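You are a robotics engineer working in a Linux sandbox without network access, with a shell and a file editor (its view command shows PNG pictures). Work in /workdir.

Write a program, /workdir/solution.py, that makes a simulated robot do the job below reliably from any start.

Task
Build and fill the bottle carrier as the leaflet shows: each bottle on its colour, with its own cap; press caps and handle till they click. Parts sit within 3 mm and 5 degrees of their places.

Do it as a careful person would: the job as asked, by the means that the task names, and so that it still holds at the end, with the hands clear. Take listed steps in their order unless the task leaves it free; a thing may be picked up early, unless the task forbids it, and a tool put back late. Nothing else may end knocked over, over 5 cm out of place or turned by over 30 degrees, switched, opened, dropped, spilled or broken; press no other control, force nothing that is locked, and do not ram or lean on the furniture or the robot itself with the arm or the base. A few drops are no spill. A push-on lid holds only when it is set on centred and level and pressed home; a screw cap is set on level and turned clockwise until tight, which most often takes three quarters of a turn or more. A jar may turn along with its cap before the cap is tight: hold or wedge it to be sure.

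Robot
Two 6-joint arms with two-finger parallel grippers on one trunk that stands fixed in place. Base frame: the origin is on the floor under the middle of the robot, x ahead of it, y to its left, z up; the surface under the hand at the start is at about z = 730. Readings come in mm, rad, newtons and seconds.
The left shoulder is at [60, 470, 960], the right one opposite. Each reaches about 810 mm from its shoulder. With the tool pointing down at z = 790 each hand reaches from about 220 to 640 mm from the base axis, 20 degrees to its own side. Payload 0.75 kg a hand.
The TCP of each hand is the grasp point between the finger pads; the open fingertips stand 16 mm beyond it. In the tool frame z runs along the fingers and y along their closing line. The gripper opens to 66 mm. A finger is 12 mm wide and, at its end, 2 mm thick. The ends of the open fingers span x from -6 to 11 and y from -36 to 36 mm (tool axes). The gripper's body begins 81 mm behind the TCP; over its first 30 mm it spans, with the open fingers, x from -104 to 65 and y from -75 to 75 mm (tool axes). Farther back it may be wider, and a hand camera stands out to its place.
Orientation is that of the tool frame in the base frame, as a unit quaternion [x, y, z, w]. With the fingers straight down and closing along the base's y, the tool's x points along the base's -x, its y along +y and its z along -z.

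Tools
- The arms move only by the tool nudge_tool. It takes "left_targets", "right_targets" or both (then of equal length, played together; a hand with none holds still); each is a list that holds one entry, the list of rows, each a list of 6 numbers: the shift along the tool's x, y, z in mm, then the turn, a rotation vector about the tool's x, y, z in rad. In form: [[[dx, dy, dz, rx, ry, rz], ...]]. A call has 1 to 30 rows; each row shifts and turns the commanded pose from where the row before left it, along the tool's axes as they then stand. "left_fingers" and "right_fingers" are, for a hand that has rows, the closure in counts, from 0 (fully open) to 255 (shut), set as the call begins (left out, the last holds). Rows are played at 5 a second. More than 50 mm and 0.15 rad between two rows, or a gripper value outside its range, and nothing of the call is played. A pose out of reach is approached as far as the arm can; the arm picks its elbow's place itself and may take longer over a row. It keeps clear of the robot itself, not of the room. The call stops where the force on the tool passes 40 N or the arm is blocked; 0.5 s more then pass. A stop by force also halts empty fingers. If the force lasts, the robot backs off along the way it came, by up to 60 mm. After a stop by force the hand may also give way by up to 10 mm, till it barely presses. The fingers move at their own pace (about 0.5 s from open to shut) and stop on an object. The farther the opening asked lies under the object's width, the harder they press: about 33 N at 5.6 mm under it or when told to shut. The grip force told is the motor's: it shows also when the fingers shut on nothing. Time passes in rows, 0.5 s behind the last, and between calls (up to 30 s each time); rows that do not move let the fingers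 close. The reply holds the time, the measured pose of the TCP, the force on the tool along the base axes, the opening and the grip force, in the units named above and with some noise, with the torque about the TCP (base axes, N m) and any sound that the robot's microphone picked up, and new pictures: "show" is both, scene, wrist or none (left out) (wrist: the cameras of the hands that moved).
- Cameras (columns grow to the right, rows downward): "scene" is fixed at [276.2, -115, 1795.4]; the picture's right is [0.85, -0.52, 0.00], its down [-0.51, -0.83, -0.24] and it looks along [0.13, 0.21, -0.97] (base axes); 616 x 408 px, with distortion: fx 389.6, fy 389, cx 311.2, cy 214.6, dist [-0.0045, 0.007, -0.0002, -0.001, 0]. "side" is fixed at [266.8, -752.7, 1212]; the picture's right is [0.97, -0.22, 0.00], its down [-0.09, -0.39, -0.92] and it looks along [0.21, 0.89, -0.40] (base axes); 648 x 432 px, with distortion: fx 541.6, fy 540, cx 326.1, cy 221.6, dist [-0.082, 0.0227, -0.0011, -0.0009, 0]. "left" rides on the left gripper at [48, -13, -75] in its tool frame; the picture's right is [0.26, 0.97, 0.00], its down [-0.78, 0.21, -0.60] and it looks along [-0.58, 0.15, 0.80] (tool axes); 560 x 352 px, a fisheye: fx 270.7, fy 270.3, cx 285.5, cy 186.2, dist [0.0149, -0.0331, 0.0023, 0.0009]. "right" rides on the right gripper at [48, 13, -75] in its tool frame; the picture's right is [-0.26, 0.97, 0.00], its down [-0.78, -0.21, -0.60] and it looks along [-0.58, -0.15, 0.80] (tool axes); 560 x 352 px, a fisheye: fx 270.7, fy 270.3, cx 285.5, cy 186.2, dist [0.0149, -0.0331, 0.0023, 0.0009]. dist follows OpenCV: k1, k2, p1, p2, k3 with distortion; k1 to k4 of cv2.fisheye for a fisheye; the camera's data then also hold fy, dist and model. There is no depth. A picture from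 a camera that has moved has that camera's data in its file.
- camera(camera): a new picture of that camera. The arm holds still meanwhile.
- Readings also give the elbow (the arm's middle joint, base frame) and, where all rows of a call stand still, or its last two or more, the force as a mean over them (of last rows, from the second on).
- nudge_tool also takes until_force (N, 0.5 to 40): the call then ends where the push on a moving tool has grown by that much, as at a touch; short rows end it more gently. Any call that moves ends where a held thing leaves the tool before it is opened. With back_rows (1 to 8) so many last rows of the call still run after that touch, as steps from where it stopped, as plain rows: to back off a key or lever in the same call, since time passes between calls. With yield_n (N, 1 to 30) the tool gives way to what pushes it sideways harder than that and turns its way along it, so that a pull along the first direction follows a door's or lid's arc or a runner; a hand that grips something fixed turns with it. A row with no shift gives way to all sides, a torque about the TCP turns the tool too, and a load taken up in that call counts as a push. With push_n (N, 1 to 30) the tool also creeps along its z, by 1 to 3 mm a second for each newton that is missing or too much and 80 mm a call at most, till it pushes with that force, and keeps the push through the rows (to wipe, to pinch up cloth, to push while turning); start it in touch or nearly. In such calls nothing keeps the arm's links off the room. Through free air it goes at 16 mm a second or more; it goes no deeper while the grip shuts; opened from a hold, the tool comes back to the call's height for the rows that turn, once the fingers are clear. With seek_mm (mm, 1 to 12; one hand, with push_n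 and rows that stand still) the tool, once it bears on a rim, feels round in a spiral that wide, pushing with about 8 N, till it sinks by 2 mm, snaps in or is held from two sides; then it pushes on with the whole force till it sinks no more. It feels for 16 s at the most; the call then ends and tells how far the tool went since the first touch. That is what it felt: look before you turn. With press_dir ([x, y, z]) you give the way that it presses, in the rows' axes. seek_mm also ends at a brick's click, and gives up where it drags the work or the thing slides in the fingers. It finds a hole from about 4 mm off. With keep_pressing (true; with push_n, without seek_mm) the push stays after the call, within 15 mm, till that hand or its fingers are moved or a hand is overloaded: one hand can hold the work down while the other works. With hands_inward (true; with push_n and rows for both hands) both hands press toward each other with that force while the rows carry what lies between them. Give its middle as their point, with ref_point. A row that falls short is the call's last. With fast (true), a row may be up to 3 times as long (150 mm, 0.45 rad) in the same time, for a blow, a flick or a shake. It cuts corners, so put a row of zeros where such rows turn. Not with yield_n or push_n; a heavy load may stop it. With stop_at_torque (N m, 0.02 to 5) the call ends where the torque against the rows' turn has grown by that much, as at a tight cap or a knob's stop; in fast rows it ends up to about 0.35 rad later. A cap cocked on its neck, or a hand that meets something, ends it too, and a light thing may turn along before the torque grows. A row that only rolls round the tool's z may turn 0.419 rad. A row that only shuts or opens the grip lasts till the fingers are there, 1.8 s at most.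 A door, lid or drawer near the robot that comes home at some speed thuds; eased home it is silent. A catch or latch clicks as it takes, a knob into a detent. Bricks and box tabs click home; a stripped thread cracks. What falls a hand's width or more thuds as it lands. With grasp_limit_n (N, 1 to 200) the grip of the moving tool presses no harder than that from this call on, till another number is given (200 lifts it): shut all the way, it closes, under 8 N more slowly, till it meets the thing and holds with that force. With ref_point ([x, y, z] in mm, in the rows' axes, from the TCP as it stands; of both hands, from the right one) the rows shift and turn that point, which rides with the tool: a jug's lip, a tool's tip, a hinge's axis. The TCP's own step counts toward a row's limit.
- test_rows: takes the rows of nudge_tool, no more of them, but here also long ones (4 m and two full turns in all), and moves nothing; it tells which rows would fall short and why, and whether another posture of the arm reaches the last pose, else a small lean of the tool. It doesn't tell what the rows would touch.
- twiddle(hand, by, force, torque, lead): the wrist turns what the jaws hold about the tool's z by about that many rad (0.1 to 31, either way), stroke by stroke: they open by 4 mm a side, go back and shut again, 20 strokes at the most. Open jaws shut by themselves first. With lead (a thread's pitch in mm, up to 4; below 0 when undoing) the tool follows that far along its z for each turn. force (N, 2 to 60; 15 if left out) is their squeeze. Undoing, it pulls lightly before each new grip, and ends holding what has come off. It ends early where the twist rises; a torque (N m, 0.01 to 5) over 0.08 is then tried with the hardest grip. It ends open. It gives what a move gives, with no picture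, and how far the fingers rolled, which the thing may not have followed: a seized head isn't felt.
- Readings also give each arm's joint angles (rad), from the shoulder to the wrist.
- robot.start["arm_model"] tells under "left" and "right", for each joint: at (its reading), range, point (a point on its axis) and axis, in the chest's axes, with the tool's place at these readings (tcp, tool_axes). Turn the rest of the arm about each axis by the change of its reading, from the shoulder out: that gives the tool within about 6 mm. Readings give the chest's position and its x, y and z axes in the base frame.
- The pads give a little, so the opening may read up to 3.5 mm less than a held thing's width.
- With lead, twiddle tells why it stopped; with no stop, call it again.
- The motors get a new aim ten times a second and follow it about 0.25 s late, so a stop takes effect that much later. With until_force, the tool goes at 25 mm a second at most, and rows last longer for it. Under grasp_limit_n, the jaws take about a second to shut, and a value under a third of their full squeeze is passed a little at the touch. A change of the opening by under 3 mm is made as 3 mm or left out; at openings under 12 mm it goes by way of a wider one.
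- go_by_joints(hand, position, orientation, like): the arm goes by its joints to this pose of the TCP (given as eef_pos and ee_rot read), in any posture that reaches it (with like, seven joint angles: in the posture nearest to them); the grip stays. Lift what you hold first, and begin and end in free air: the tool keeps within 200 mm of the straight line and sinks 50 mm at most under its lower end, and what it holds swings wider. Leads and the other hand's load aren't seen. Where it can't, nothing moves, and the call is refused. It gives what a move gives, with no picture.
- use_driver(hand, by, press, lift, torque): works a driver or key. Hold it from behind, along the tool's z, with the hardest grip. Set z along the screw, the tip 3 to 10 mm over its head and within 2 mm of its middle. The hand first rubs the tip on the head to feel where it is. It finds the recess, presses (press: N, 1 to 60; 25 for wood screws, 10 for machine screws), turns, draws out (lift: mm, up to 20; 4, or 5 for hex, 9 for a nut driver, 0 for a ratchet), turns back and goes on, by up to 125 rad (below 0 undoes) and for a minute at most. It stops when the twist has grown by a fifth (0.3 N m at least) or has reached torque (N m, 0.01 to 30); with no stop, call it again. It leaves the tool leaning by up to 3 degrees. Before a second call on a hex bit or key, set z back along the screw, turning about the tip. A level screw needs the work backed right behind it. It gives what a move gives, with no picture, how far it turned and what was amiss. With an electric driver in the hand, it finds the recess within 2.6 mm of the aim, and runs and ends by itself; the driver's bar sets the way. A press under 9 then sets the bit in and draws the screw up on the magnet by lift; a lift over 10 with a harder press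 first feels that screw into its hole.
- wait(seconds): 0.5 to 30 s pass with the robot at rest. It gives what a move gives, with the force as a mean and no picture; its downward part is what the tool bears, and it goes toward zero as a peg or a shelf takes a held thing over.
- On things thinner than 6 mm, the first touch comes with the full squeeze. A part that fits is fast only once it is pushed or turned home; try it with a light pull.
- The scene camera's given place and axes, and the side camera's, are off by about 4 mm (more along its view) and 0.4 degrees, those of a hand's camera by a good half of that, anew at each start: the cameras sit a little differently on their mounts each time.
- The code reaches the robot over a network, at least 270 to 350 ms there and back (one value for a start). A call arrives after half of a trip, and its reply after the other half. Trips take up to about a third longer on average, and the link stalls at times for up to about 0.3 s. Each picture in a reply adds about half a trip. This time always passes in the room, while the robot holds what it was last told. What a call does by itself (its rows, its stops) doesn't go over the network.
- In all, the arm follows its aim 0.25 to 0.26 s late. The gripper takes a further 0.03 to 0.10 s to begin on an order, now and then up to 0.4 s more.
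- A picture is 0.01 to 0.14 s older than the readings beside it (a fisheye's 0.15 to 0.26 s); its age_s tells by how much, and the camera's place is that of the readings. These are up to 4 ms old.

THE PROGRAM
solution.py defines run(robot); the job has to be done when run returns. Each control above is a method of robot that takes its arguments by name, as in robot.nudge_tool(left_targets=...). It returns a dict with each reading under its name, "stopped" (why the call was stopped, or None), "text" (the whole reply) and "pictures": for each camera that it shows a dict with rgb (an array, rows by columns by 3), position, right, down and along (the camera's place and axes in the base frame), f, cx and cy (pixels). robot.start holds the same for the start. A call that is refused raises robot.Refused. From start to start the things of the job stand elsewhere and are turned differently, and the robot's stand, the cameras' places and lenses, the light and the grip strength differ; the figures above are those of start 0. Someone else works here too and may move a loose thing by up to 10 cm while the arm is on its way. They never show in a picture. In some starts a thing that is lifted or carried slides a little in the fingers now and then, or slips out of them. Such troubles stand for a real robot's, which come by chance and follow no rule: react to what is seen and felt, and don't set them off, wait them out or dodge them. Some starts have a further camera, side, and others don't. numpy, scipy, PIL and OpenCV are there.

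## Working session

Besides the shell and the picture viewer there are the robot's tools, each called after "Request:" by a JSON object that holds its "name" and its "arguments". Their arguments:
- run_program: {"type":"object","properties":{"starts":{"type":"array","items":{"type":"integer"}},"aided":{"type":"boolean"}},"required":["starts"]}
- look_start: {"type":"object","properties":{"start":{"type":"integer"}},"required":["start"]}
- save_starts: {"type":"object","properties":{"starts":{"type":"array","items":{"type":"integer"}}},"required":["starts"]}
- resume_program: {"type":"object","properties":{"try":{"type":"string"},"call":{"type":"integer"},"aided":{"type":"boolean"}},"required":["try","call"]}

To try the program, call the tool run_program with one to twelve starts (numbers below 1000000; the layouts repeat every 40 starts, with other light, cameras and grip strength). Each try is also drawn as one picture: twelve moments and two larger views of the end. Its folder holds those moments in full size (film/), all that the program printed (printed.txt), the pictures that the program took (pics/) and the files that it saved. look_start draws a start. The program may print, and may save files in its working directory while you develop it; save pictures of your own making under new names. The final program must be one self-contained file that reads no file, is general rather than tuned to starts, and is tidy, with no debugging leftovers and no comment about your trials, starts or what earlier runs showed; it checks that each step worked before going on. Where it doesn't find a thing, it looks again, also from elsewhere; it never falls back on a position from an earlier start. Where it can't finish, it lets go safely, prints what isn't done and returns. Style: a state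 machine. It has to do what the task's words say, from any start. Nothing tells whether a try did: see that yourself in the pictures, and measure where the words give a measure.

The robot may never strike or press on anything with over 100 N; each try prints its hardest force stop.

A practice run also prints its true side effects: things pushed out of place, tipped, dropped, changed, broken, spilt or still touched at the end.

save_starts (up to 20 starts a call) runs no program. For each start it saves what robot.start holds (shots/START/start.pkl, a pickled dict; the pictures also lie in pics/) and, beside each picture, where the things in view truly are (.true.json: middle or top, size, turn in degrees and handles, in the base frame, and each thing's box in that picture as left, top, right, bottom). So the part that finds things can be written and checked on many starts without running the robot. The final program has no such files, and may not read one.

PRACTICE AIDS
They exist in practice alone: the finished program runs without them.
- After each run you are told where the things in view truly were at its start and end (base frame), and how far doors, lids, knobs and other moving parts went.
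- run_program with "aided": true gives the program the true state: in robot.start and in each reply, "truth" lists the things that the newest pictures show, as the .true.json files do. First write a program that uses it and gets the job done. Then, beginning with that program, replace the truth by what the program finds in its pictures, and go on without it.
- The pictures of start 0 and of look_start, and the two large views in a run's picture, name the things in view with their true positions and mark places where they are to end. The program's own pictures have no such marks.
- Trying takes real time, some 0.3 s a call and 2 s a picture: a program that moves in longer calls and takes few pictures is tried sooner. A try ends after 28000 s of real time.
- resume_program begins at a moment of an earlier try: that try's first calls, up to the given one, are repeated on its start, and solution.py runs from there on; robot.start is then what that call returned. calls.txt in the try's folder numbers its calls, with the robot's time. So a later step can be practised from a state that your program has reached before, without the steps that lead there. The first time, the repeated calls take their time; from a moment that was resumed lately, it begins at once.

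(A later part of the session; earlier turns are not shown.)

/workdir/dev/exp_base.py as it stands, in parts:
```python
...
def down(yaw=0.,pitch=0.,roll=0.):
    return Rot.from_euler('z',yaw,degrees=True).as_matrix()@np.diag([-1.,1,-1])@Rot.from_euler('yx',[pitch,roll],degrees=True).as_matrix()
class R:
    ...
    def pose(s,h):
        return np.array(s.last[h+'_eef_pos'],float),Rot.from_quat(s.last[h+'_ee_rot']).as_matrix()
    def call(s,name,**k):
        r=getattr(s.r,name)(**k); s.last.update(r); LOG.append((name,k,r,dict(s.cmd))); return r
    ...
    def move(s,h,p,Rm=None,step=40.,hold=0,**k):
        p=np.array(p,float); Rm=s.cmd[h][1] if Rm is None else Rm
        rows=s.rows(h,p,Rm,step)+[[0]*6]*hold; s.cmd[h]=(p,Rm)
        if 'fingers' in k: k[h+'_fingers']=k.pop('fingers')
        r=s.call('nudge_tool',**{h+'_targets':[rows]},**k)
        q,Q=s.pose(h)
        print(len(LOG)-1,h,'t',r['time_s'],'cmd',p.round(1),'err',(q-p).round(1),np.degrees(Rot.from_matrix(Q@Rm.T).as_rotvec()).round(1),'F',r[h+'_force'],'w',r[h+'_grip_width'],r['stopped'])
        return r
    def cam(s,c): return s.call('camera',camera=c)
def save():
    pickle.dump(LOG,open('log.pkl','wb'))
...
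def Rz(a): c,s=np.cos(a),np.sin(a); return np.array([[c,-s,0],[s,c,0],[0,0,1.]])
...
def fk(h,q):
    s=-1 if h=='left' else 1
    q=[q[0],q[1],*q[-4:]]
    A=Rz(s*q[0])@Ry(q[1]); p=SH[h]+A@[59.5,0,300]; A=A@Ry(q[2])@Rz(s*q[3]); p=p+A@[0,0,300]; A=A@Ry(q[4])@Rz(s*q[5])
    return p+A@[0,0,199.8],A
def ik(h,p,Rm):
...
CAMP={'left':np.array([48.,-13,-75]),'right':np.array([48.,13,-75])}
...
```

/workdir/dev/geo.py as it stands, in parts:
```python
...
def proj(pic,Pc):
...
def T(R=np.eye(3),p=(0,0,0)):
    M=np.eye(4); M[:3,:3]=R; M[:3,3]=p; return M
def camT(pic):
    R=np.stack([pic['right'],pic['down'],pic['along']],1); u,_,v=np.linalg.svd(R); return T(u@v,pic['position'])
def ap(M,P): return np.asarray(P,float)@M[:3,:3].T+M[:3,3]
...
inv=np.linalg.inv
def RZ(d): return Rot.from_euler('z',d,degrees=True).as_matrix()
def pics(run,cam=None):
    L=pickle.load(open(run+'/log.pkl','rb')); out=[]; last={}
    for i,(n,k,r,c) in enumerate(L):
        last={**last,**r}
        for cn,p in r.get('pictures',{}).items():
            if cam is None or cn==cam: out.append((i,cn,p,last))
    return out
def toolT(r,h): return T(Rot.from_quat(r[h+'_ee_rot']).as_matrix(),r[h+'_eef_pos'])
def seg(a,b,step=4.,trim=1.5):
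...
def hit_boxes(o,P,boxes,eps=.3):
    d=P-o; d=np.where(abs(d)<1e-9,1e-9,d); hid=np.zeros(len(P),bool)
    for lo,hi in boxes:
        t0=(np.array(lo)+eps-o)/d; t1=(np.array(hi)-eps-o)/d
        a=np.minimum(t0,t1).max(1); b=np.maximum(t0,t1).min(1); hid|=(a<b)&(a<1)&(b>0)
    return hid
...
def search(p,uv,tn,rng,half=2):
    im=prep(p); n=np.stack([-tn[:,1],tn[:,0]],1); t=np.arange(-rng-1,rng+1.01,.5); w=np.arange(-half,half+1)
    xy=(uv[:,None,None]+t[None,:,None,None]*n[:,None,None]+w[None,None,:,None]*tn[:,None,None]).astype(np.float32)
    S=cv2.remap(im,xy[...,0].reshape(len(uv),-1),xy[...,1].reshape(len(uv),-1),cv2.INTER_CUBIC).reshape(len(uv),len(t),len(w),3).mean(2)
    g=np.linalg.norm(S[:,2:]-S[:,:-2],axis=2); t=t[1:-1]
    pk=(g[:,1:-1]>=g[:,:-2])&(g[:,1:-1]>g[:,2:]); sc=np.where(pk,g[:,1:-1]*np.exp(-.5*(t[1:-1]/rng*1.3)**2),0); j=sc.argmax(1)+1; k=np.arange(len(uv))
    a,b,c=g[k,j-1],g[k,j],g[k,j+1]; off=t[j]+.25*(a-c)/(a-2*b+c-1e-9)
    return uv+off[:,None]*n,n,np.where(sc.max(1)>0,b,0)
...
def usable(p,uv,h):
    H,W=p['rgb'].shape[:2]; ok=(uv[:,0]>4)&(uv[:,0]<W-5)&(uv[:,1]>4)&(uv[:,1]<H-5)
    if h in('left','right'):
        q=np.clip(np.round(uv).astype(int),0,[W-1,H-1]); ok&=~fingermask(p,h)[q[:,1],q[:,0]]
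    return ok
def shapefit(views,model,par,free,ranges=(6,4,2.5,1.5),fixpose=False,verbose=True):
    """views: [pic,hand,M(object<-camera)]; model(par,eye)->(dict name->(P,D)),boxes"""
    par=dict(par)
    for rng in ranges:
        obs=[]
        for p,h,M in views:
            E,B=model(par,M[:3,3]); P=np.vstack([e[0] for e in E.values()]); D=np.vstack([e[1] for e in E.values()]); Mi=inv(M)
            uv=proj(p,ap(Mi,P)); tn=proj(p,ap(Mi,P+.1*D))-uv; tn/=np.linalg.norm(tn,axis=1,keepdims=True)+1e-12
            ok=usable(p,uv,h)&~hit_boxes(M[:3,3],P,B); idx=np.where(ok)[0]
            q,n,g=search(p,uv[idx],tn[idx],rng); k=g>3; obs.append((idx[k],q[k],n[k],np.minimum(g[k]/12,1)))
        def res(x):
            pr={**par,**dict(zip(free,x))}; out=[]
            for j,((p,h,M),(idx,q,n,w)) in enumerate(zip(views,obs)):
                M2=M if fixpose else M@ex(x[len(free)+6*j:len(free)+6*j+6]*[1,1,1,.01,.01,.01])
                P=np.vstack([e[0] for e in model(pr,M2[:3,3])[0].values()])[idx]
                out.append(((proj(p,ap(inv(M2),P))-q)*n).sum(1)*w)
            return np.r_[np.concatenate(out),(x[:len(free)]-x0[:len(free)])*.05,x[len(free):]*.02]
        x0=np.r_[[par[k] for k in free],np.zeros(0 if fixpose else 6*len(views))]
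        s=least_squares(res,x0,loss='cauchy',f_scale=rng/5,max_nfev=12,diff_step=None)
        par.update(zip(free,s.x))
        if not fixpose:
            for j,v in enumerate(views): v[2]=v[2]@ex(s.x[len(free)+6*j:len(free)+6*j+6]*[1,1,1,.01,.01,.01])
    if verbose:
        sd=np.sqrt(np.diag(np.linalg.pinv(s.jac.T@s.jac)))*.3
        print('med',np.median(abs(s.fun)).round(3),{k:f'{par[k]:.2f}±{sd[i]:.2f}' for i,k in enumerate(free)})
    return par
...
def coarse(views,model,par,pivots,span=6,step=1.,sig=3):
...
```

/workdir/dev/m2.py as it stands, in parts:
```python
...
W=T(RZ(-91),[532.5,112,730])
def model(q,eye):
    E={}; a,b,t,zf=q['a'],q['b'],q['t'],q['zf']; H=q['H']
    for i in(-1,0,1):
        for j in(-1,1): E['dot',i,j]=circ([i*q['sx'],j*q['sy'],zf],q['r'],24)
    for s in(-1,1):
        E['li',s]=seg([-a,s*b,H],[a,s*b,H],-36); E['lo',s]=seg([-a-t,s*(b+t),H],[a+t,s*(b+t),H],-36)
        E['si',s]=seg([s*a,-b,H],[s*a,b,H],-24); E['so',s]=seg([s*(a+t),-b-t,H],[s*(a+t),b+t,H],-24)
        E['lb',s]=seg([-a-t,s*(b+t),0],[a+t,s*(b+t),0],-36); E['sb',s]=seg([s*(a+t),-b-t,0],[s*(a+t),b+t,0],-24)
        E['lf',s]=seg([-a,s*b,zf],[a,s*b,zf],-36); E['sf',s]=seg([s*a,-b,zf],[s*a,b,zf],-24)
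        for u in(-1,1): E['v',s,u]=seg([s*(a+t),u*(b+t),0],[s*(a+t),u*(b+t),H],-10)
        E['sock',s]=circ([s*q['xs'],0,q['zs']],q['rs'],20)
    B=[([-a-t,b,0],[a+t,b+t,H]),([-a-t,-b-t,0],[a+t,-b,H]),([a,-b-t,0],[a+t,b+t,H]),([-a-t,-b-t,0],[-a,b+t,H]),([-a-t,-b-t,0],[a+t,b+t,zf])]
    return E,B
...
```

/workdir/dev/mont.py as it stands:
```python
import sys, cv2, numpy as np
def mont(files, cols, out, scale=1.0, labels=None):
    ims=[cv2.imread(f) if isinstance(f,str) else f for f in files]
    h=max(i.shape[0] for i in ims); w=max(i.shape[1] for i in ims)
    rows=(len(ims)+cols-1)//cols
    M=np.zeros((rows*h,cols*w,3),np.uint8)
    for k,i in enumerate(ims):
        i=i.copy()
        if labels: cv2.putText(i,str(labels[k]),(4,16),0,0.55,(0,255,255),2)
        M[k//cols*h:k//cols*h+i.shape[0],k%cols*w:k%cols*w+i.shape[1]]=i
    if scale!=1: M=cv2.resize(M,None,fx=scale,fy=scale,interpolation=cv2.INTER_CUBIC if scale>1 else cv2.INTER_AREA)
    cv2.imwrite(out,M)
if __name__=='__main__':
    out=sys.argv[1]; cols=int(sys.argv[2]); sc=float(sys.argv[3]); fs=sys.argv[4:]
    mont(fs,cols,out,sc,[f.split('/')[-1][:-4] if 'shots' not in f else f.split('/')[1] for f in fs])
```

View /workdir/view/a.png

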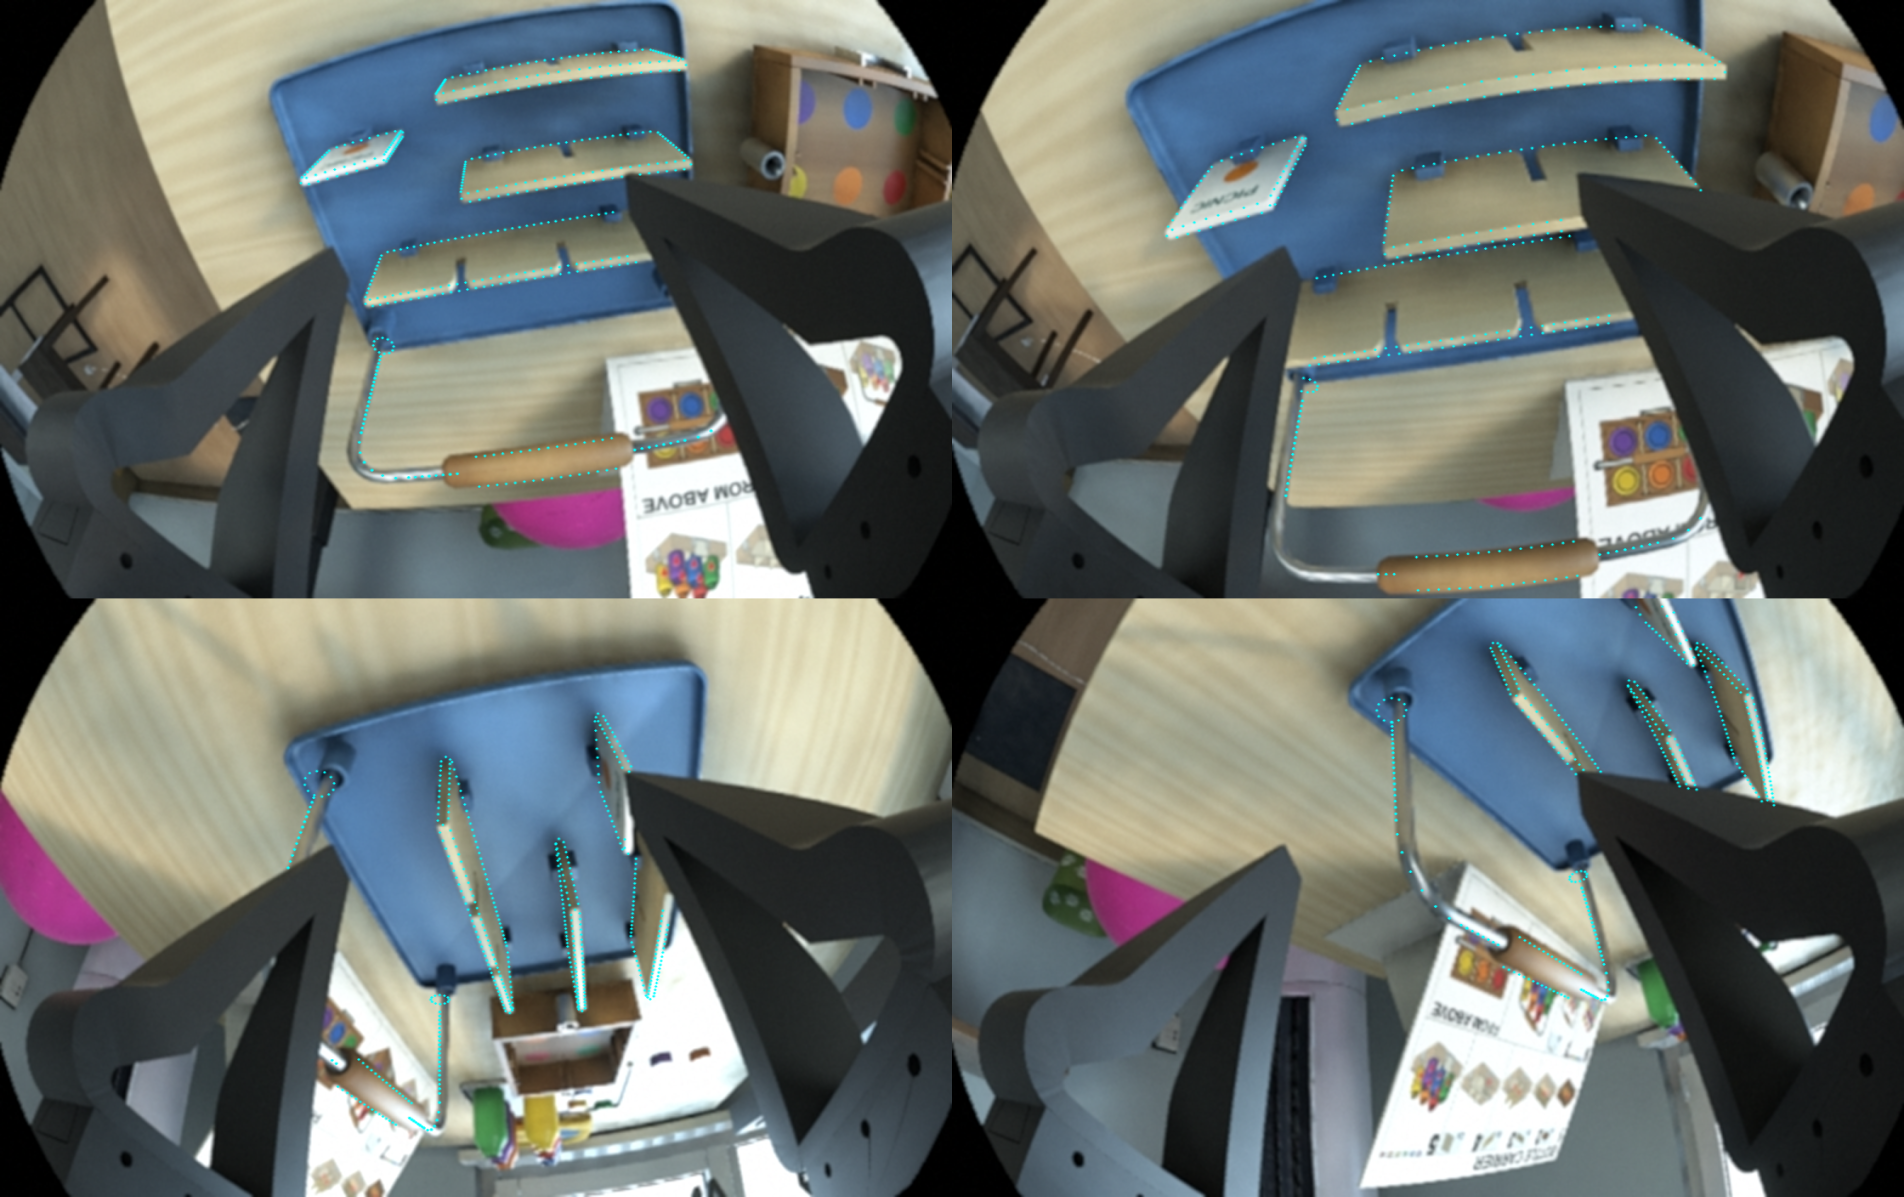

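```bash
cd /workdir; cat > dev/e3.py <<'E'
GP=np.array([[0,36,16],[0,-36,16],[35,75,-81],[-35,75,-81],[35,-75,-81],[-35,-75,-81],[65,0,-70],[-110,25,-81],[-110,-25,-81],[-110,0,-160],[0,0,-240]],float)
def run(robot):
    sys.stdout=open('out.txt','w')
    try:
        r=R(robot); rng=np.random.default_rng(1)
        def go(h,p,Rm,**k):
            q,d=ik(h,p,Rm)
            if q is None or d>600 or q[5]>2.15: print('skip',p,d,q); return
            return r.move(h,p,Rm,hold=1,**k)
        def settle(h,p,Rm,n=2):
            for i in range(n):
                q,Q=r.pose(h); r.move(h,r.cmd[h][0]+(p-q),Rm@Q.T@r.cmd[h][1])
        B=[t for t in robot.start['truth'] if 'base' in t['name']][0]
        Rb=Rz(np.radians(B['yaw'])); o=np.array([*B['centre'][:2],730])+Rb@[0,4.5,0]
        go('right',[250,-350,1000],down(0))
        g=np.array([-62,-68,46.]); p=o+Rb@g; Rm=down(B['yaw'])
        go('left',p+[0,0,80],Rm,fingers=100); go('left',p+[0,0,15],Rm); settle('left',p,Rm)
        r.cam('left')
        r.move('left',r.cmd['left'][0],hold=4,fingers=255,show='wrist')
        yaw=-55; o2=np.array([320,0,730]); p2=o2+Rz(np.radians(yaw))@g
        r.move('left',p2+[0,0,6],down(yaw),step=15,show='both')
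        r.move('left',r.cmd['left'][0],hold=3,fingers=100)
        go('left',p2+[0,0,150],down(yaw))
        for h in('left','right'):
            n=0
            while n<26:
                s=1 if h=='left' else -1
                Rm=down(-s*60+rng.uniform(-130,130))
                a=rng.uniform(0,2*np.pi); t=np.radians(rng.uniform(0,45)); Rm=Rot.from_rotvec([t*np.cos(a),t*np.sin(a),0]).as_matrix()@Rm
                v=np.array([-.40,s*.15,.9]); v=Rm@v/np.linalg.norm(v)
                p=o2+[0,0,15]-v*rng.uniform(170,280)-Rm@CAMP[h]
                q,d=ik(h,p,Rm)
                if q is None or d>592 or q[5]>2.0 or q[5]<.4 or abs(q[6])>2.8 or abs(q[4])>1.5 or (GP@Rm.T+p)[:,2].min()<815 or p[0]>420: continue
                q0=np.array(r.last[h+'_joint angles']); P=[]
                for u in np.linspace(0,1,max(4,int(abs(q-q0).max()/.09)+2))[1:]:
                    pp,RR=fk(h,q0+(q-q0)*u); pp[2]+=max(0,830-(GP@RR.T+pp)[:,2].min()); P.append((pp,RR))
                rows=[]
                for pp,RR in P: rows+=r.rows(h,pp,RR); r.cmd[h]=(pp,RR)
                while rows:
                    x=r.call('nudge_tool',**{h+'_targets':[rows[:30]]}); rows=rows[30:]
                x=r.move(h,r.cmd[h][0],show='wrist',fingers=0); n+=1
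                if 'reach' in x['text']: print(x['text'])
            if h=='left': 
                go(h,r.cmd[h][0]+[0,60,60],r.cmd[h][1]); go(h,[300,330,1000],down(-30))
        r.cam('scene')
    finally: save(); sys.stdout.flush()
E
cat dev/exp_base.py dev/e3.py > solution.py
```

```text
(no output)
```

Request:
{"name": "run_program", "arguments": {"starts": [0,3,4], "aided": true}}

```text
start 0: the program ran to its end; ended at 345 s after 128 calls; force stops 0; side effects: none; picture: runs/005_start0/film.png
truly, at the start (base frame, mm): plywood carrier base middle [528.0, 112.0, 755.0], turned -91.0 degrees; long divider middle [578.0, -170.0, 766.0], turned -88.0 degrees; short divider middle [522.0, -127.0, 766.0], turned -88.0 degrees; short divider middle [467.0, -128.0, 766.0], turned -88.0 degrees; picnic name plate middle [496.0, -250.0, 765.0], turned -88.0 degrees; red juice bottle middle [575.0, 375.0, 789.0], turned -90.0 degrees; orange juice bottle middle [652.0, 451.0, 789.0], turned -90.0 degrees; yellow juice bottle middle [575.0, 299.0, 789.0], turned -90.0 degrees; green juice bottle middle [652.0, 299.0, 789.0], turned -90.0 degrees; blue juice bottle middle [575.0, 451.0, 789.0], turned -90.0 degrees; purple juice bottle middle [652.0, 375.0, 789.0], turned -90.0 degrees; red juice cap middle [513.0, 287.0, 744.0], turned -90.0 degrees; orange juice cap middle [319.0, 287.0, 738.0], turned -78.0 degrees; yellow juice cap middle [513.0, 427.0, 744.0], turned -90.0 degrees; green juice cap middle [465.0, 463.0, 744.0], turned -90.0 degrees; blue juice cap middle [507.0, 345.0, 744.0], turned -23.0 degrees
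truly, at the end (base frame, mm): plywood carrier base middle [324.0, 0.0, 755.0], turned -59.0 degrees; long divider middle [579.0, -176.0, 766.0], turned -85.0 degrees; short divider middle [520.0, -137.0, 766.0], turned -85.0 degrees; short divider middle [466.0, -142.0, 766.0], turned -85.0 degrees; picnic name plate middle [502.0, -262.0, 765.0], turned -85.0 degrees; red juice bottle middle [575.0, 375.0, 789.0], turned -90.0 degrees; orange juice bottle middle [652.0, 451.0, 789.0], turned -90.0 degrees; yellow juice bottle middle [575.0, 299.0, 789.0], turned -90.0 degrees; green juice bottle middle [652.0, 299.0, 789.0], turned -90.0 degrees; blue juice bottle middle [575.0, 451.0, 789.0], turned -90.0 degrees; purple juice bottle middle [652.0, 375.0, 789.0], turned -90.0 degrees; red juice cap middle [513.0, 287.0, 744.0], turned -90.0 degrees; orange juice cap middle [319.0, 287.0, 738.0], turned -78.0 degrees; yellow juice cap middle [513.0, 427.0, 744.0], turned -90.0 degrees; green juice cap middle [465.0, 463.0, 744.0], turned -90.0 degrees; blue juice cap middle [507.0, 345.0, 744.0], turned -23.0 degrees

start 3: the program ran to its end; ended at 350 s after 128 calls; force stops 0; side effects: none; picture: runs/005_start3/film.png
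truly, at the start (base frame, mm): plywood carrier base middle [558.0, 110.0, 755.0], turned -96.0 degrees; long divider middle [574.0, -182.0, 766.0], turned -87.0 degrees; short divider middle [516.0, -140.0, 766.0], turned -87.0 degrees; short divider middle [461.0, -143.0, 766.0], turned -87.0 degrees; picnic name plate middle [493.0, -264.0, 765.0], turned -87.0 degrees; red juice bottle middle [593.0, 379.0, 789.0], turned -88.0 degrees; orange juice bottle middle [667.0, 458.0, 789.0], turned -88.0 degrees; yellow juice bottle middle [596.0, 303.0, 789.0], turned -88.0 degrees; green juice bottle middle [673.0, 306.0, 789.0], turned -88.0 degrees; blue juice bottle middle [590.0, 455.0, 789.0], turned -88.0 degrees; purple juice bottle middle [670.0, 382.0, 789.0], turned -88.0 degrees; red juice cap middle [535.0, 289.0, 744.0], turned -88.0 degrees; orange juice cap middle [485.0, 323.0, 744.0], turned -88.0 degrees; yellow juice cap middle [529.0, 429.0, 744.0], turned -88.0 degrees; green juice cap middle [480.0, 463.0, 744.0], turned -88.0 degrees; blue juice cap middle [532.0, 359.0, 744.0], turned -88.0 degrees
truly, at the end (base frame, mm): plywood carrier base middle [327.0, 19.0, 755.0], turned -53.0 degrees; long divider middle [574.0, -182.0, 766.0], turned -87.0 degrees; short divider middle [516.0, -140.0, 766.0], turned -87.0 degrees; short divider middle [461.0, -143.0, 766.0], turned -87.0 degrees; picnic name plate middle [493.0, -264.0, 765.0], turned -87.0 degrees; red juice bottle middle [593.0, 379.0, 789.0], turned -88.0 degrees; orange juice bottle middle [667.0, 458.0, 789.0], turned -88.0 degrees; yellow juice bottle middle [596.0, 303.0, 789.0], turned -88.0 degrees; green juice bottle middle [673.0, 306.0, 789.0], turned -88.0 degrees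; blue juice bottle middle [590.0, 455.0, 789.0], turned -88.0 degrees; purple juice bottle middle [670.0, 382.0, 789.0], turned -88.0 degrees; red juice cap middle [535.0, 289.0, 744.0], turned -88.0 degrees; orange juice cap middle [485.0, 323.0, 744.0], turned -88.0 degrees; yellow juice cap middle [529.0, 429.0, 744.0], turned -88.0 degrees; green juice cap middle [480.0, 463.0, 744.0], turned -88.0 degrees; blue juice cap middle [532.0, 359.0, 744.0], turned -88.0 degrees

start 4: the program ran to its end; ended at 338 s after 128 calls; force stops 0; side effects: none; picture: runs/005_start4/film.png
truly, at the start (base frame, mm): plywood carrier base middle [562.0, 120.0, 755.0], turned -86.0 degrees; long divider middle [571.0, -178.0, 766.0], turned -89.0 degrees; short divider middle [516.0, -134.0, 766.0], turned -89.0 degrees; short divider middle [461.0, -135.0, 766.0], turned -89.0 degrees; picnic name plate middle [487.0, -257.0, 765.0], turned -89.0 degrees; red juice bottle middle [583.0, 388.0, 789.0], turned -88.0 degrees; orange juice bottle middle [657.0, 467.0, 789.0], turned -88.0 degrees; yellow juice bottle middle [586.0, 312.0, 789.0], turned -88.0 degrees; green juice bottle middle [663.0, 315.0, 789.0], turned -88.0 degrees; blue juice bottle middle [580.0, 463.0, 789.0], turned -88.0 degrees; purple juice bottle middle [660.0, 391.0, 789.0], turned -88.0 degrees; red juice cap middle [525.0, 297.0, 744.0], turned -88.0 degrees; orange juice cap middle [407.0, 212.0, 738.0], turned -137.0 degrees; yellow juice cap middle [519.0, 437.0, 744.0], turned -88.0 degrees; green juice cap middle [469.0, 471.0, 744.0], turned -88.0 degrees; blue juice cap middle [522.0, 367.0, 744.0], turned -88.0 degrees
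truly, at the end (base frame, mm): plywood carrier base middle [316.0, 4.0, 755.0], turned -53.0 degrees; long divider middle [571.0, -180.0, 766.0], turned -88.0 degrees; short divider middle [515.0, -137.0, 766.0], turned -88.0 degrees; short divider middle [460.0, -138.0, 766.0], turned -88.0 degrees; picnic name plate middle [488.0, -261.0, 765.0], turned -88.0 degrees; red juice bottle middle [583.0, 388.0, 789.0], turned -88.0 degrees; orange juice bottle middle [657.0, 467.0, 789.0], turned -88.0 degrees; yellow juice bottle middle [586.0, 312.0, 789.0], turned -88.0 degrees; green juice bottle middle [663.0, 315.0, 789.0], turned -88.0 degrees; blue juice bottle middle [580.0, 463.0, 789.0], turned -88.0 degrees; purple juice bottle middle [660.0, 391.0, 789.0], turned -88.0 degrees; red juice cap middle [525.0, 297.0, 744.0], turned -88.0 degrees; orange juice cap middle [407.0, 212.0, 738.0], turned -137.0 degrees; yellow juice cap middle [519.0, 437.0, 744.0], turned -88.0 degrees; green juice cap middle [469.0, 471.0, 744.0], turned -88.0 degrees; blue juice cap middle [522.0, 367.0, 744.0], turned -88.0 degrees
```

```bash
cd /workdir; ls runs; head -14 runs/*5_start0/out.txt | cut -c1-150
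```

```text
003_start0
004_start0
005_start0
005_start3
005_start4
1 right t 2.5 cmd [ 250. -350. 1000.] err [-1.2  2.1 -0.1] [0.5 0.2 0.1] F [3.6, 2.7, 1.0] w 66.0 None
2 left t 6.3 cmd [465.6 175.1 856. ] err [-2.3  2.4  0.6] [0.6 0.1 0.2] F [-4.4, 3.9, 0.6] w 40.0 None
3 left t 7.8 cmd [465.6 175.1 791. ] err [ 2.5 -1.   5.7] [-0.1 -0.6  0.1] F [1.1, -0.2, 2.6] w 40.0 None
4 left t 8.9 cmd [463.1 176.1 770.3] err [ 2.6 -0.5  5.7] [-0.  -0.6  0.1] F [0.3, -0.1, 1.3] w 40.0 None
5 left t 10.0 cmd [463.  175.6 770.3] err [2.6 0.6 4.4] [-0.  -0.5  0.2] F [-1.8, 1.2, 1.6] w 40.0 None
7 left t 12.5 cmd [463.  175.6 770.3] err [2.2 0.9 3.5] [ 0.1 -0.4  1.9] F [-4.2, 2.5, 2.0] w 7.8 None
8 left t 17.5 cmd [228.7  11.8 782. ] err [ 5.1  6.2 -2.9] [ 0.9 -0.1  0.6] F [-2.3, 6.6, -1.4] w 7.8 None
9 left t 19.7 cmd [228.7  11.8 782. ] err [ 3.4  3.8 -1.8] [ 0.9 -0.5  0.2] F [-1.4, 4.9, 0.8] w 39.7 None
10 left t 21.5 cmd [228.7  11.8 926. ] err [  3.1   2.8 -14. ] [2.1 0.1 0.2] F [0.9, -0.1, -2.1] w 39.7 None
12 left t 24.2 cmd [256.3  17.9 918.7] err [ 0.1  1.9 -1. ] [ 0.7 -0.3 -0.1] F [-2.7, 5.3, -0.9] w 65.7 None
14 left t 28.0 cmd [282.1  37.  865.4] err [ 1.2  1.4 -9.7] [1.4 0.  0.3] F [2.5, -6.0, -0.9] w 65.7 None
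16 left t 33.4 cmd [351.   42.  848.7] err [1.8 3.  0.4] [ 0.5 -0.5 -0.2] F [-3.6, 4.0, 0.6] w 65.7 None
19 left t 46.3 cmd [275.1 -29.8 858.4] err [ 3.   2.2 -2.5] [ 0.8 -0.1  0. ] F [0.1, -0.1, 0.0] w 65.7 None
21 left t 51.4 cmd [183.1  -8.  865.3] err [  5.6   2.9 -11.4] [ 1.2 -0.7  0.7] F [1.6, -6.3, -1.7] w 65.7 None
```

```bash
cd /workdir; cat > dev/m5.py <<'E'
import sys; sys.path.insert(0,'dev')
from geo import *
from mont import mont
src=open('dev/m2.py').read(); exec(src[src.index('def model'):src.index('par=dict')])
par=dict(a=94,b=64,t=7.6,zf=7.2,H=49.7,sx=64,sy=33,r=16.9,xs=110.5,zs=50,rs=9)
def dotsonly(q,eye):
    E,B=model(q,eye); return {k:v for k,v in E.items() if k[0] in('dot','lo','so')},B
out={}
for s,(x,y,yaw) in {0:(324,0,-59),3:(327,19,-53),4:(316,4,-53)}.items():
    W=T(RZ(yaw),[x,y,730])@T(p=[0,4.5,0])
    for h in('left','right'):
        A=[a for a in pics(f'runs/005_start{s}',h) if a[0]>10]
        V=[[a[2],h,inv(W)@camT(a[2])] for a in A]; piv=[ap(inv(W),a[3][h+'_eef_pos']) for a in A]
        coarse(V[::4],dotsonly,par,piv[::4]) if 0 else None
        VV=[[*v] for v in V[::3]]; r=coarse(VV,dotsonly,par,piv[::3],7,1,4)
        for v,c in zip(V,piv): v[2]=T(p=c)@T(Rot.from_rotvec(np.radians(r)).as_matrix())@T(p=-c)@v[2]
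        rec=[]
        for a,v,c in zip(A,V,piv):
            coarse([v],dotsonly,par,[c],3,.75,2.5)
            shapefit([v],dotsonly,par,[],(10,7,5,3),verbose=False); shapefit([v],model,par,[],(2.5,1.5),verbose=False)
            E,B=dotsonly(par,v[2][:3,3]); P=np.vstack([e[0] for e in E.values()]); D=np.vstack([e[1] for e in E.values()]); Mi=inv(v[2]); p=v[0]
            uv=proj(p,ap(Mi,P)); tn=proj(p,ap(Mi,P+.1*D))-uv; tn/=np.linalg.norm(tn,axis=1,keepdims=True); ok=usable(p,uv,h)&~hit_boxes(v[2][:3,3],P,B)
            q,n,g=search(p,uv[ok],tn[ok],3); good=((abs(((q-uv[ok])*n).sum(1))<.6)&(g>3)).mean()
            tool=toolT(a[3],h); tt=W@v[2]@inv(camT(p))@tool
            rec.append(dict(i=a[0],q=np.array(a[3][h+'_joint angles']),tool=tool,cam=camT(p),true=W@v[2],good=good,F=a[3][h+'_force'],n=ok.sum()))
            if s==0: print(h,a[0],ok.sum(),round(good,2),tt[:3,3]-tool[:3,3],np.degrees(Rot.from_matrix(tt[:3,:3]@tool[:3,:3].T).as_rotvec()),np.degrees(rec[-1]['q']).round())
        out[s,h]=rec; print(s,h,np.array([r['good'] for r in rec]))
pickle.dump(out,open('dev/err5.pkl','wb'))
E
time python3 dev/m5.py
```

```text
left 12 258 0.92 [3.83 2.59 3.02] [ 2.57 -2.03 -3.71] [68. 34.  0. 68. -5. 84. 12.]
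left 14 211 0.98 [3.99 0.48 3.95] [ 2.91 -1.98 -4.21] [ 68.  33.   0.  83. -16.  65. -29.]
left 16 210 0.9 [2.22 1.09 0.17] [ 2.78 -1.71 -4.76] [  52.   37.    0.   75.    9.   65. -107.]
left 19 206 0.97 [-0.05 -0.97  3.97] [ 2.78 -2.6  -3.77] [ 74.  38.   0.  76. -26.  59. 147.]
left 21 204 0.84 [ 2.05 -0.84  6.55] [ 2.47 -2.61 -3.64] [ 86.  37.   0.  80. -30.  71.  70.]
left 23 226 0.94 [-2.5   2.01 -2.24] [ 2.74 -2.46 -4.74] [60. 22.  0. 94. 13. 44. 80.]
left 26 226 0.92 [ 3.81 -2.78  7.53] [ 3.04 -2.02 -3.13] [ 76.  37.   0.  69. -31.  82. -69.]
left 28 200 0.94 [3.67 0.19 3.09] [ 3.01 -1.86 -4.19] [ 63.  39.   0.  72. -10.  68. -73.]
left 31 231 0.96 [ 0.61  2.62 -0.01] [ 2.53 -1.88 -3.28] [61. 54.  0. 36.  8. 94. 88.]
left 33 208 0.92 [3.87 1.84 3.25] [ 2.73 -1.58 -3.7 ] [ 64.  49.   0.  53.  -5.  91. -22.]
left 35 227 0.81 [ 2.13 -1.41  2.33] [ 3.56 -2.13 -4.6 ] [  58.   22.    0.   97.   -7.   47. -100.]
left 38 230 0.87 [-5.65  3.13 -3.6 ] [ 1.68 -1.85 -5.55] [ 43.  23.   0. 105.  50.  51. -10.]
left 40 209 0.93 [-1.78  4.22 -2.36] [ 2.26 -2.14 -4.58] [51. 47.  0. 60. 25. 77. 65.]
left 42 202 0.84 [-2.51  3.51 -2.94] [ 1.83 -1.57 -5.51] [ 43.  28.   0.  99.  36.  53. -72.]
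left 44 214 0.95 [2.23 3.26 0.5 ] [ 2.78 -1.86 -4.6 ] [ 59.  36.   0.  78.   5.  66. -16.]
left 46 204 0.95 [ 2.86  2.69 -0.28] [ 2.57 -1.5  -4.57] [ 49.  37.   0.  72.  13.  76. -70.]
left 49 184 0.97 [-1.02 -2.03  6.29] [ 2.67 -2.62 -2.74] [ 84.  52.   0.  52. -36.  81. 154.]
left 51 254 0.93 [3.76 1.33 3.79] [ 2.67 -2.29 -4.06] [ 74.  30.   0.  83. -15.  68.  21.]
left 53 226 0.92 [4.28 1.18 2.54] [ 2.98 -1.86 -4.13] [ 62.  30.   0.  77.  -6.  73. -49.]
left 55 223 0.95 [2.92 1.48 0.04] [ 2.96 -1.51 -4.58] [ 48.  31.   0.  77.  10.  70. -96.]
left 57 259 0.95 [ 2.03  4.07 -0.99] [ 2.48 -1.81 -4.31] [52. 32.  0. 71. 16. 83. -6.]
left 59 227 0.9 [ 0.01  4.33 -1.49] [ 2.47 -1.97 -4.66] [55. 32.  0. 79. 18. 66. 25.]
left 61 229 0.95 [ 0.81  3.21 -0.5 ] [ 2.58 -2.27 -4.15] [63. 32.  0. 72.  7. 71. 66.]
left 63 217 0.97 [3.6  2.11 1.85] [ 2.85 -1.86 -4.4 ] [ 61.  33.   0.  78.  -2.  68. -34.]
left 65 207 0.97 [2.4  2.7  0.42] [ 2.68 -1.84 -4.72] [ 59.  33.   0.  83.   3.  59. -36.]
left 67 242 0.9 [-3.12  4.87 -3.96] [ 1.66 -1.53 -5.36] [ 41.  31.   0.  91.  39.  64. -22.]
0 left [0.92 0.98 0.9  0.97 0.84 0.94 0.92 0.94 0.96 0.92 0.81 0.87 0.93 0.84 0.95 0.95 0.97 0.93 0.92 0.95 0.95 0.9  0.95 0.97 0.97 0.9 ]
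right 72 207 0.84 [-2.63  4.93  2.08] [-1.55 -0.53  4.76] [ 73.  33.   0.  86. -31.  59. -65.]
right 74 246 0.91 [-2.36  1.76  0.24] [ 0.07 -0.85  4.71] [ 53.  33.   0.  69.   3.  80. -81.]
right 76 205 0.93 [0.32 6.49 4.41] [-1.   -0.93  5.27] [ 77.  25.   0. 100. -29.  51.  25.]
right 78 216 0.91 [3.22 0.55 2.38] [-0.33 -1.5   4.82] [65. 38.  0. 68.  1. 67. 93.]
right 80 231 0.94 [ 1.12 -2.01  0.58] [ 0.2  -1.69  4.33] [ 59.  55.   0.  36.   9.  89. 116.]
right 82 200 0.9 [2.2  1.14 0.18] [ 0.68 -1.3   4.49] [59. 56.  0. 43. 10. 90. 60.]
right 84 218 0.9 [1.92 4.92 2.59] [-0.29 -0.94  4.91] [69. 39.  0. 73. -8. 70. 30.]
right 86 224 0.93 [ 0.66 -1.64  0.36] [-0.06 -1.81  4.6 ] [ 58.  45.   0.  57.   9.  74. 120.]
right 89 237 0.93 [-2.75  1.69  0.35] [-0.15 -1.06  4.8 ] [ 52.  31.   0.  74.   4.  74. -94.]
right 91 223 0.95 [-2.7   3.45  0.75] [ 0.14 -0.79  4.76] [ 57.  42.   0.  64.   3.  80. -70.]
right 93 199 0.94 [-3.64  1.77  1.23] [-0.55 -0.67  4.73] [  61.   44.    0.   62.   -5.   76. -109.]
right 96 212 0.94 [-1.25  3.25 -0.51] [ 0.8  -2.53  4.66] [ 46.  26.   0.  97.  34.  57. -25.]
right 98 259 0.91 [ 1.84 -0.64  0.49] [-0.56 -2.74  4.69] [ 60.  17.   0. 100.  14.  37. 103.]
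right 100 207 0.88 [2.3  3.38 2.21] [-0.01 -1.4   4.97] [66. 40.  0. 70. -3. 69. 46.]
right 103 217 0.86 [-4.53  2.33 -0.06] [-0.03 -1.7   5.06] [  47.   30.    0.   89.   19.   55. -111.]
right 105 255 0.93 [-0.78  2.35 -0.7 ] [ 1.18 -1.    4.41] [ 49.  40.   0.  58.  14.  94. -43.]
right 107 228 0.95 [ 1.33 -1.66  0.06] [ 0.07 -2.11  4.6 ] [ 58.  41.   0.  60.  11.  73. 107.]
right 110 239 0.92 [-3.07  1.58  0.23] [ 0.56 -0.72  4.38] [ 49.  47.   0.  49.   9.  94. -90.]
right 112 195 0.49 [ 2.65 -0.91  4.83] [ 0.63 -1.92  4.93] [  33.   40.    0.   81.   37.   74. -106.]
right 115 209 0.91 [2.6  1.07 3.39] [-0.46 -0.96  4.66] [69. 52.  0. 48. -8. 84. 93.]
right 117 223 0.87 [3.19 2.04 5.02] [-0.75 -1.27  4.67] [ 75.  37.   0.  67. -12.  72.  93.]
right 119 231 0.93 [0.83 3.62 0.52] [ 0.64 -1.07  4.76] [60. 40.  0. 65.  5. 81. -5.]
right 121 216 0.93 [-3.22  1.6   1.31] [-0.71 -0.66  4.67] [  61.   41.    0.   63.   -7.   76. -107.]
right 123 236 0.89 [2.36 4.51 4.63] [-0.43 -0.18  4.69] [ 76.  42.   0.  62. -15.  84.  34.]
right 125 249 0.92 [1.26 0.62 0.82] [-0.56 -2.98  4.65] [ 61.  15.   0. 107.  18.  30.  85.]
right 127 220 0.91 [ 0.95  0.81 -1.27] [ 0.58 -2.75  4.57] [54. 31.  0. 79. 23. 65. 50.]
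0 right [0.84 0.91 0.93 0.91 0.94 0.9  0.9  0.93 0.93 0.95 0.94 0.94 0.91 0.88 0.86 0.93 0.95 0.92 0.49 0.91 0.87 0.93 0.93 0.89 0.92 0.91]
3 left [0.86 0.92 0.82 0.37 0.8  0.88 0.88 0.93 0.92 0.88 0.81 0.87 0.81 0.75 0.93 0.77 0.48 0.87 0.96 0.83 0.86 0.89 0.9  0.93 0.89 0.85]
3 right [0.93 0.9  0.55 0.89 0.93 0.88 0.93 0.93 0.9  0.82 0.84 0.91 0.94 0.93 0.86 0.89 0.93 0.87 0.77 0.88 0.89 0.97 0.89 0.92 0.96 0.93]
4 left [0.93 0.96 0.82 0.97 0.83 0.97 0.96 0.93 0.94 0.94 0.92 0.97 0.88 0.94 0.94 0.92 0.93 0.9  0.96 0.94 0.92 0.93 0.94 0.97 0.97 0.93]
4 right [0.9  0.93 0.98 0.93 0.97 0.91 0.95 0.95 0.91 0.91 0.94 0.94 0.93 0.9  0.84 0.95 0.93 0.92 0.66 0.96 0.93 0.96 0.93 0.93 0.91 0.92]
real	0m30.843s
user	0m30.533s
sys	0m0.492s
```

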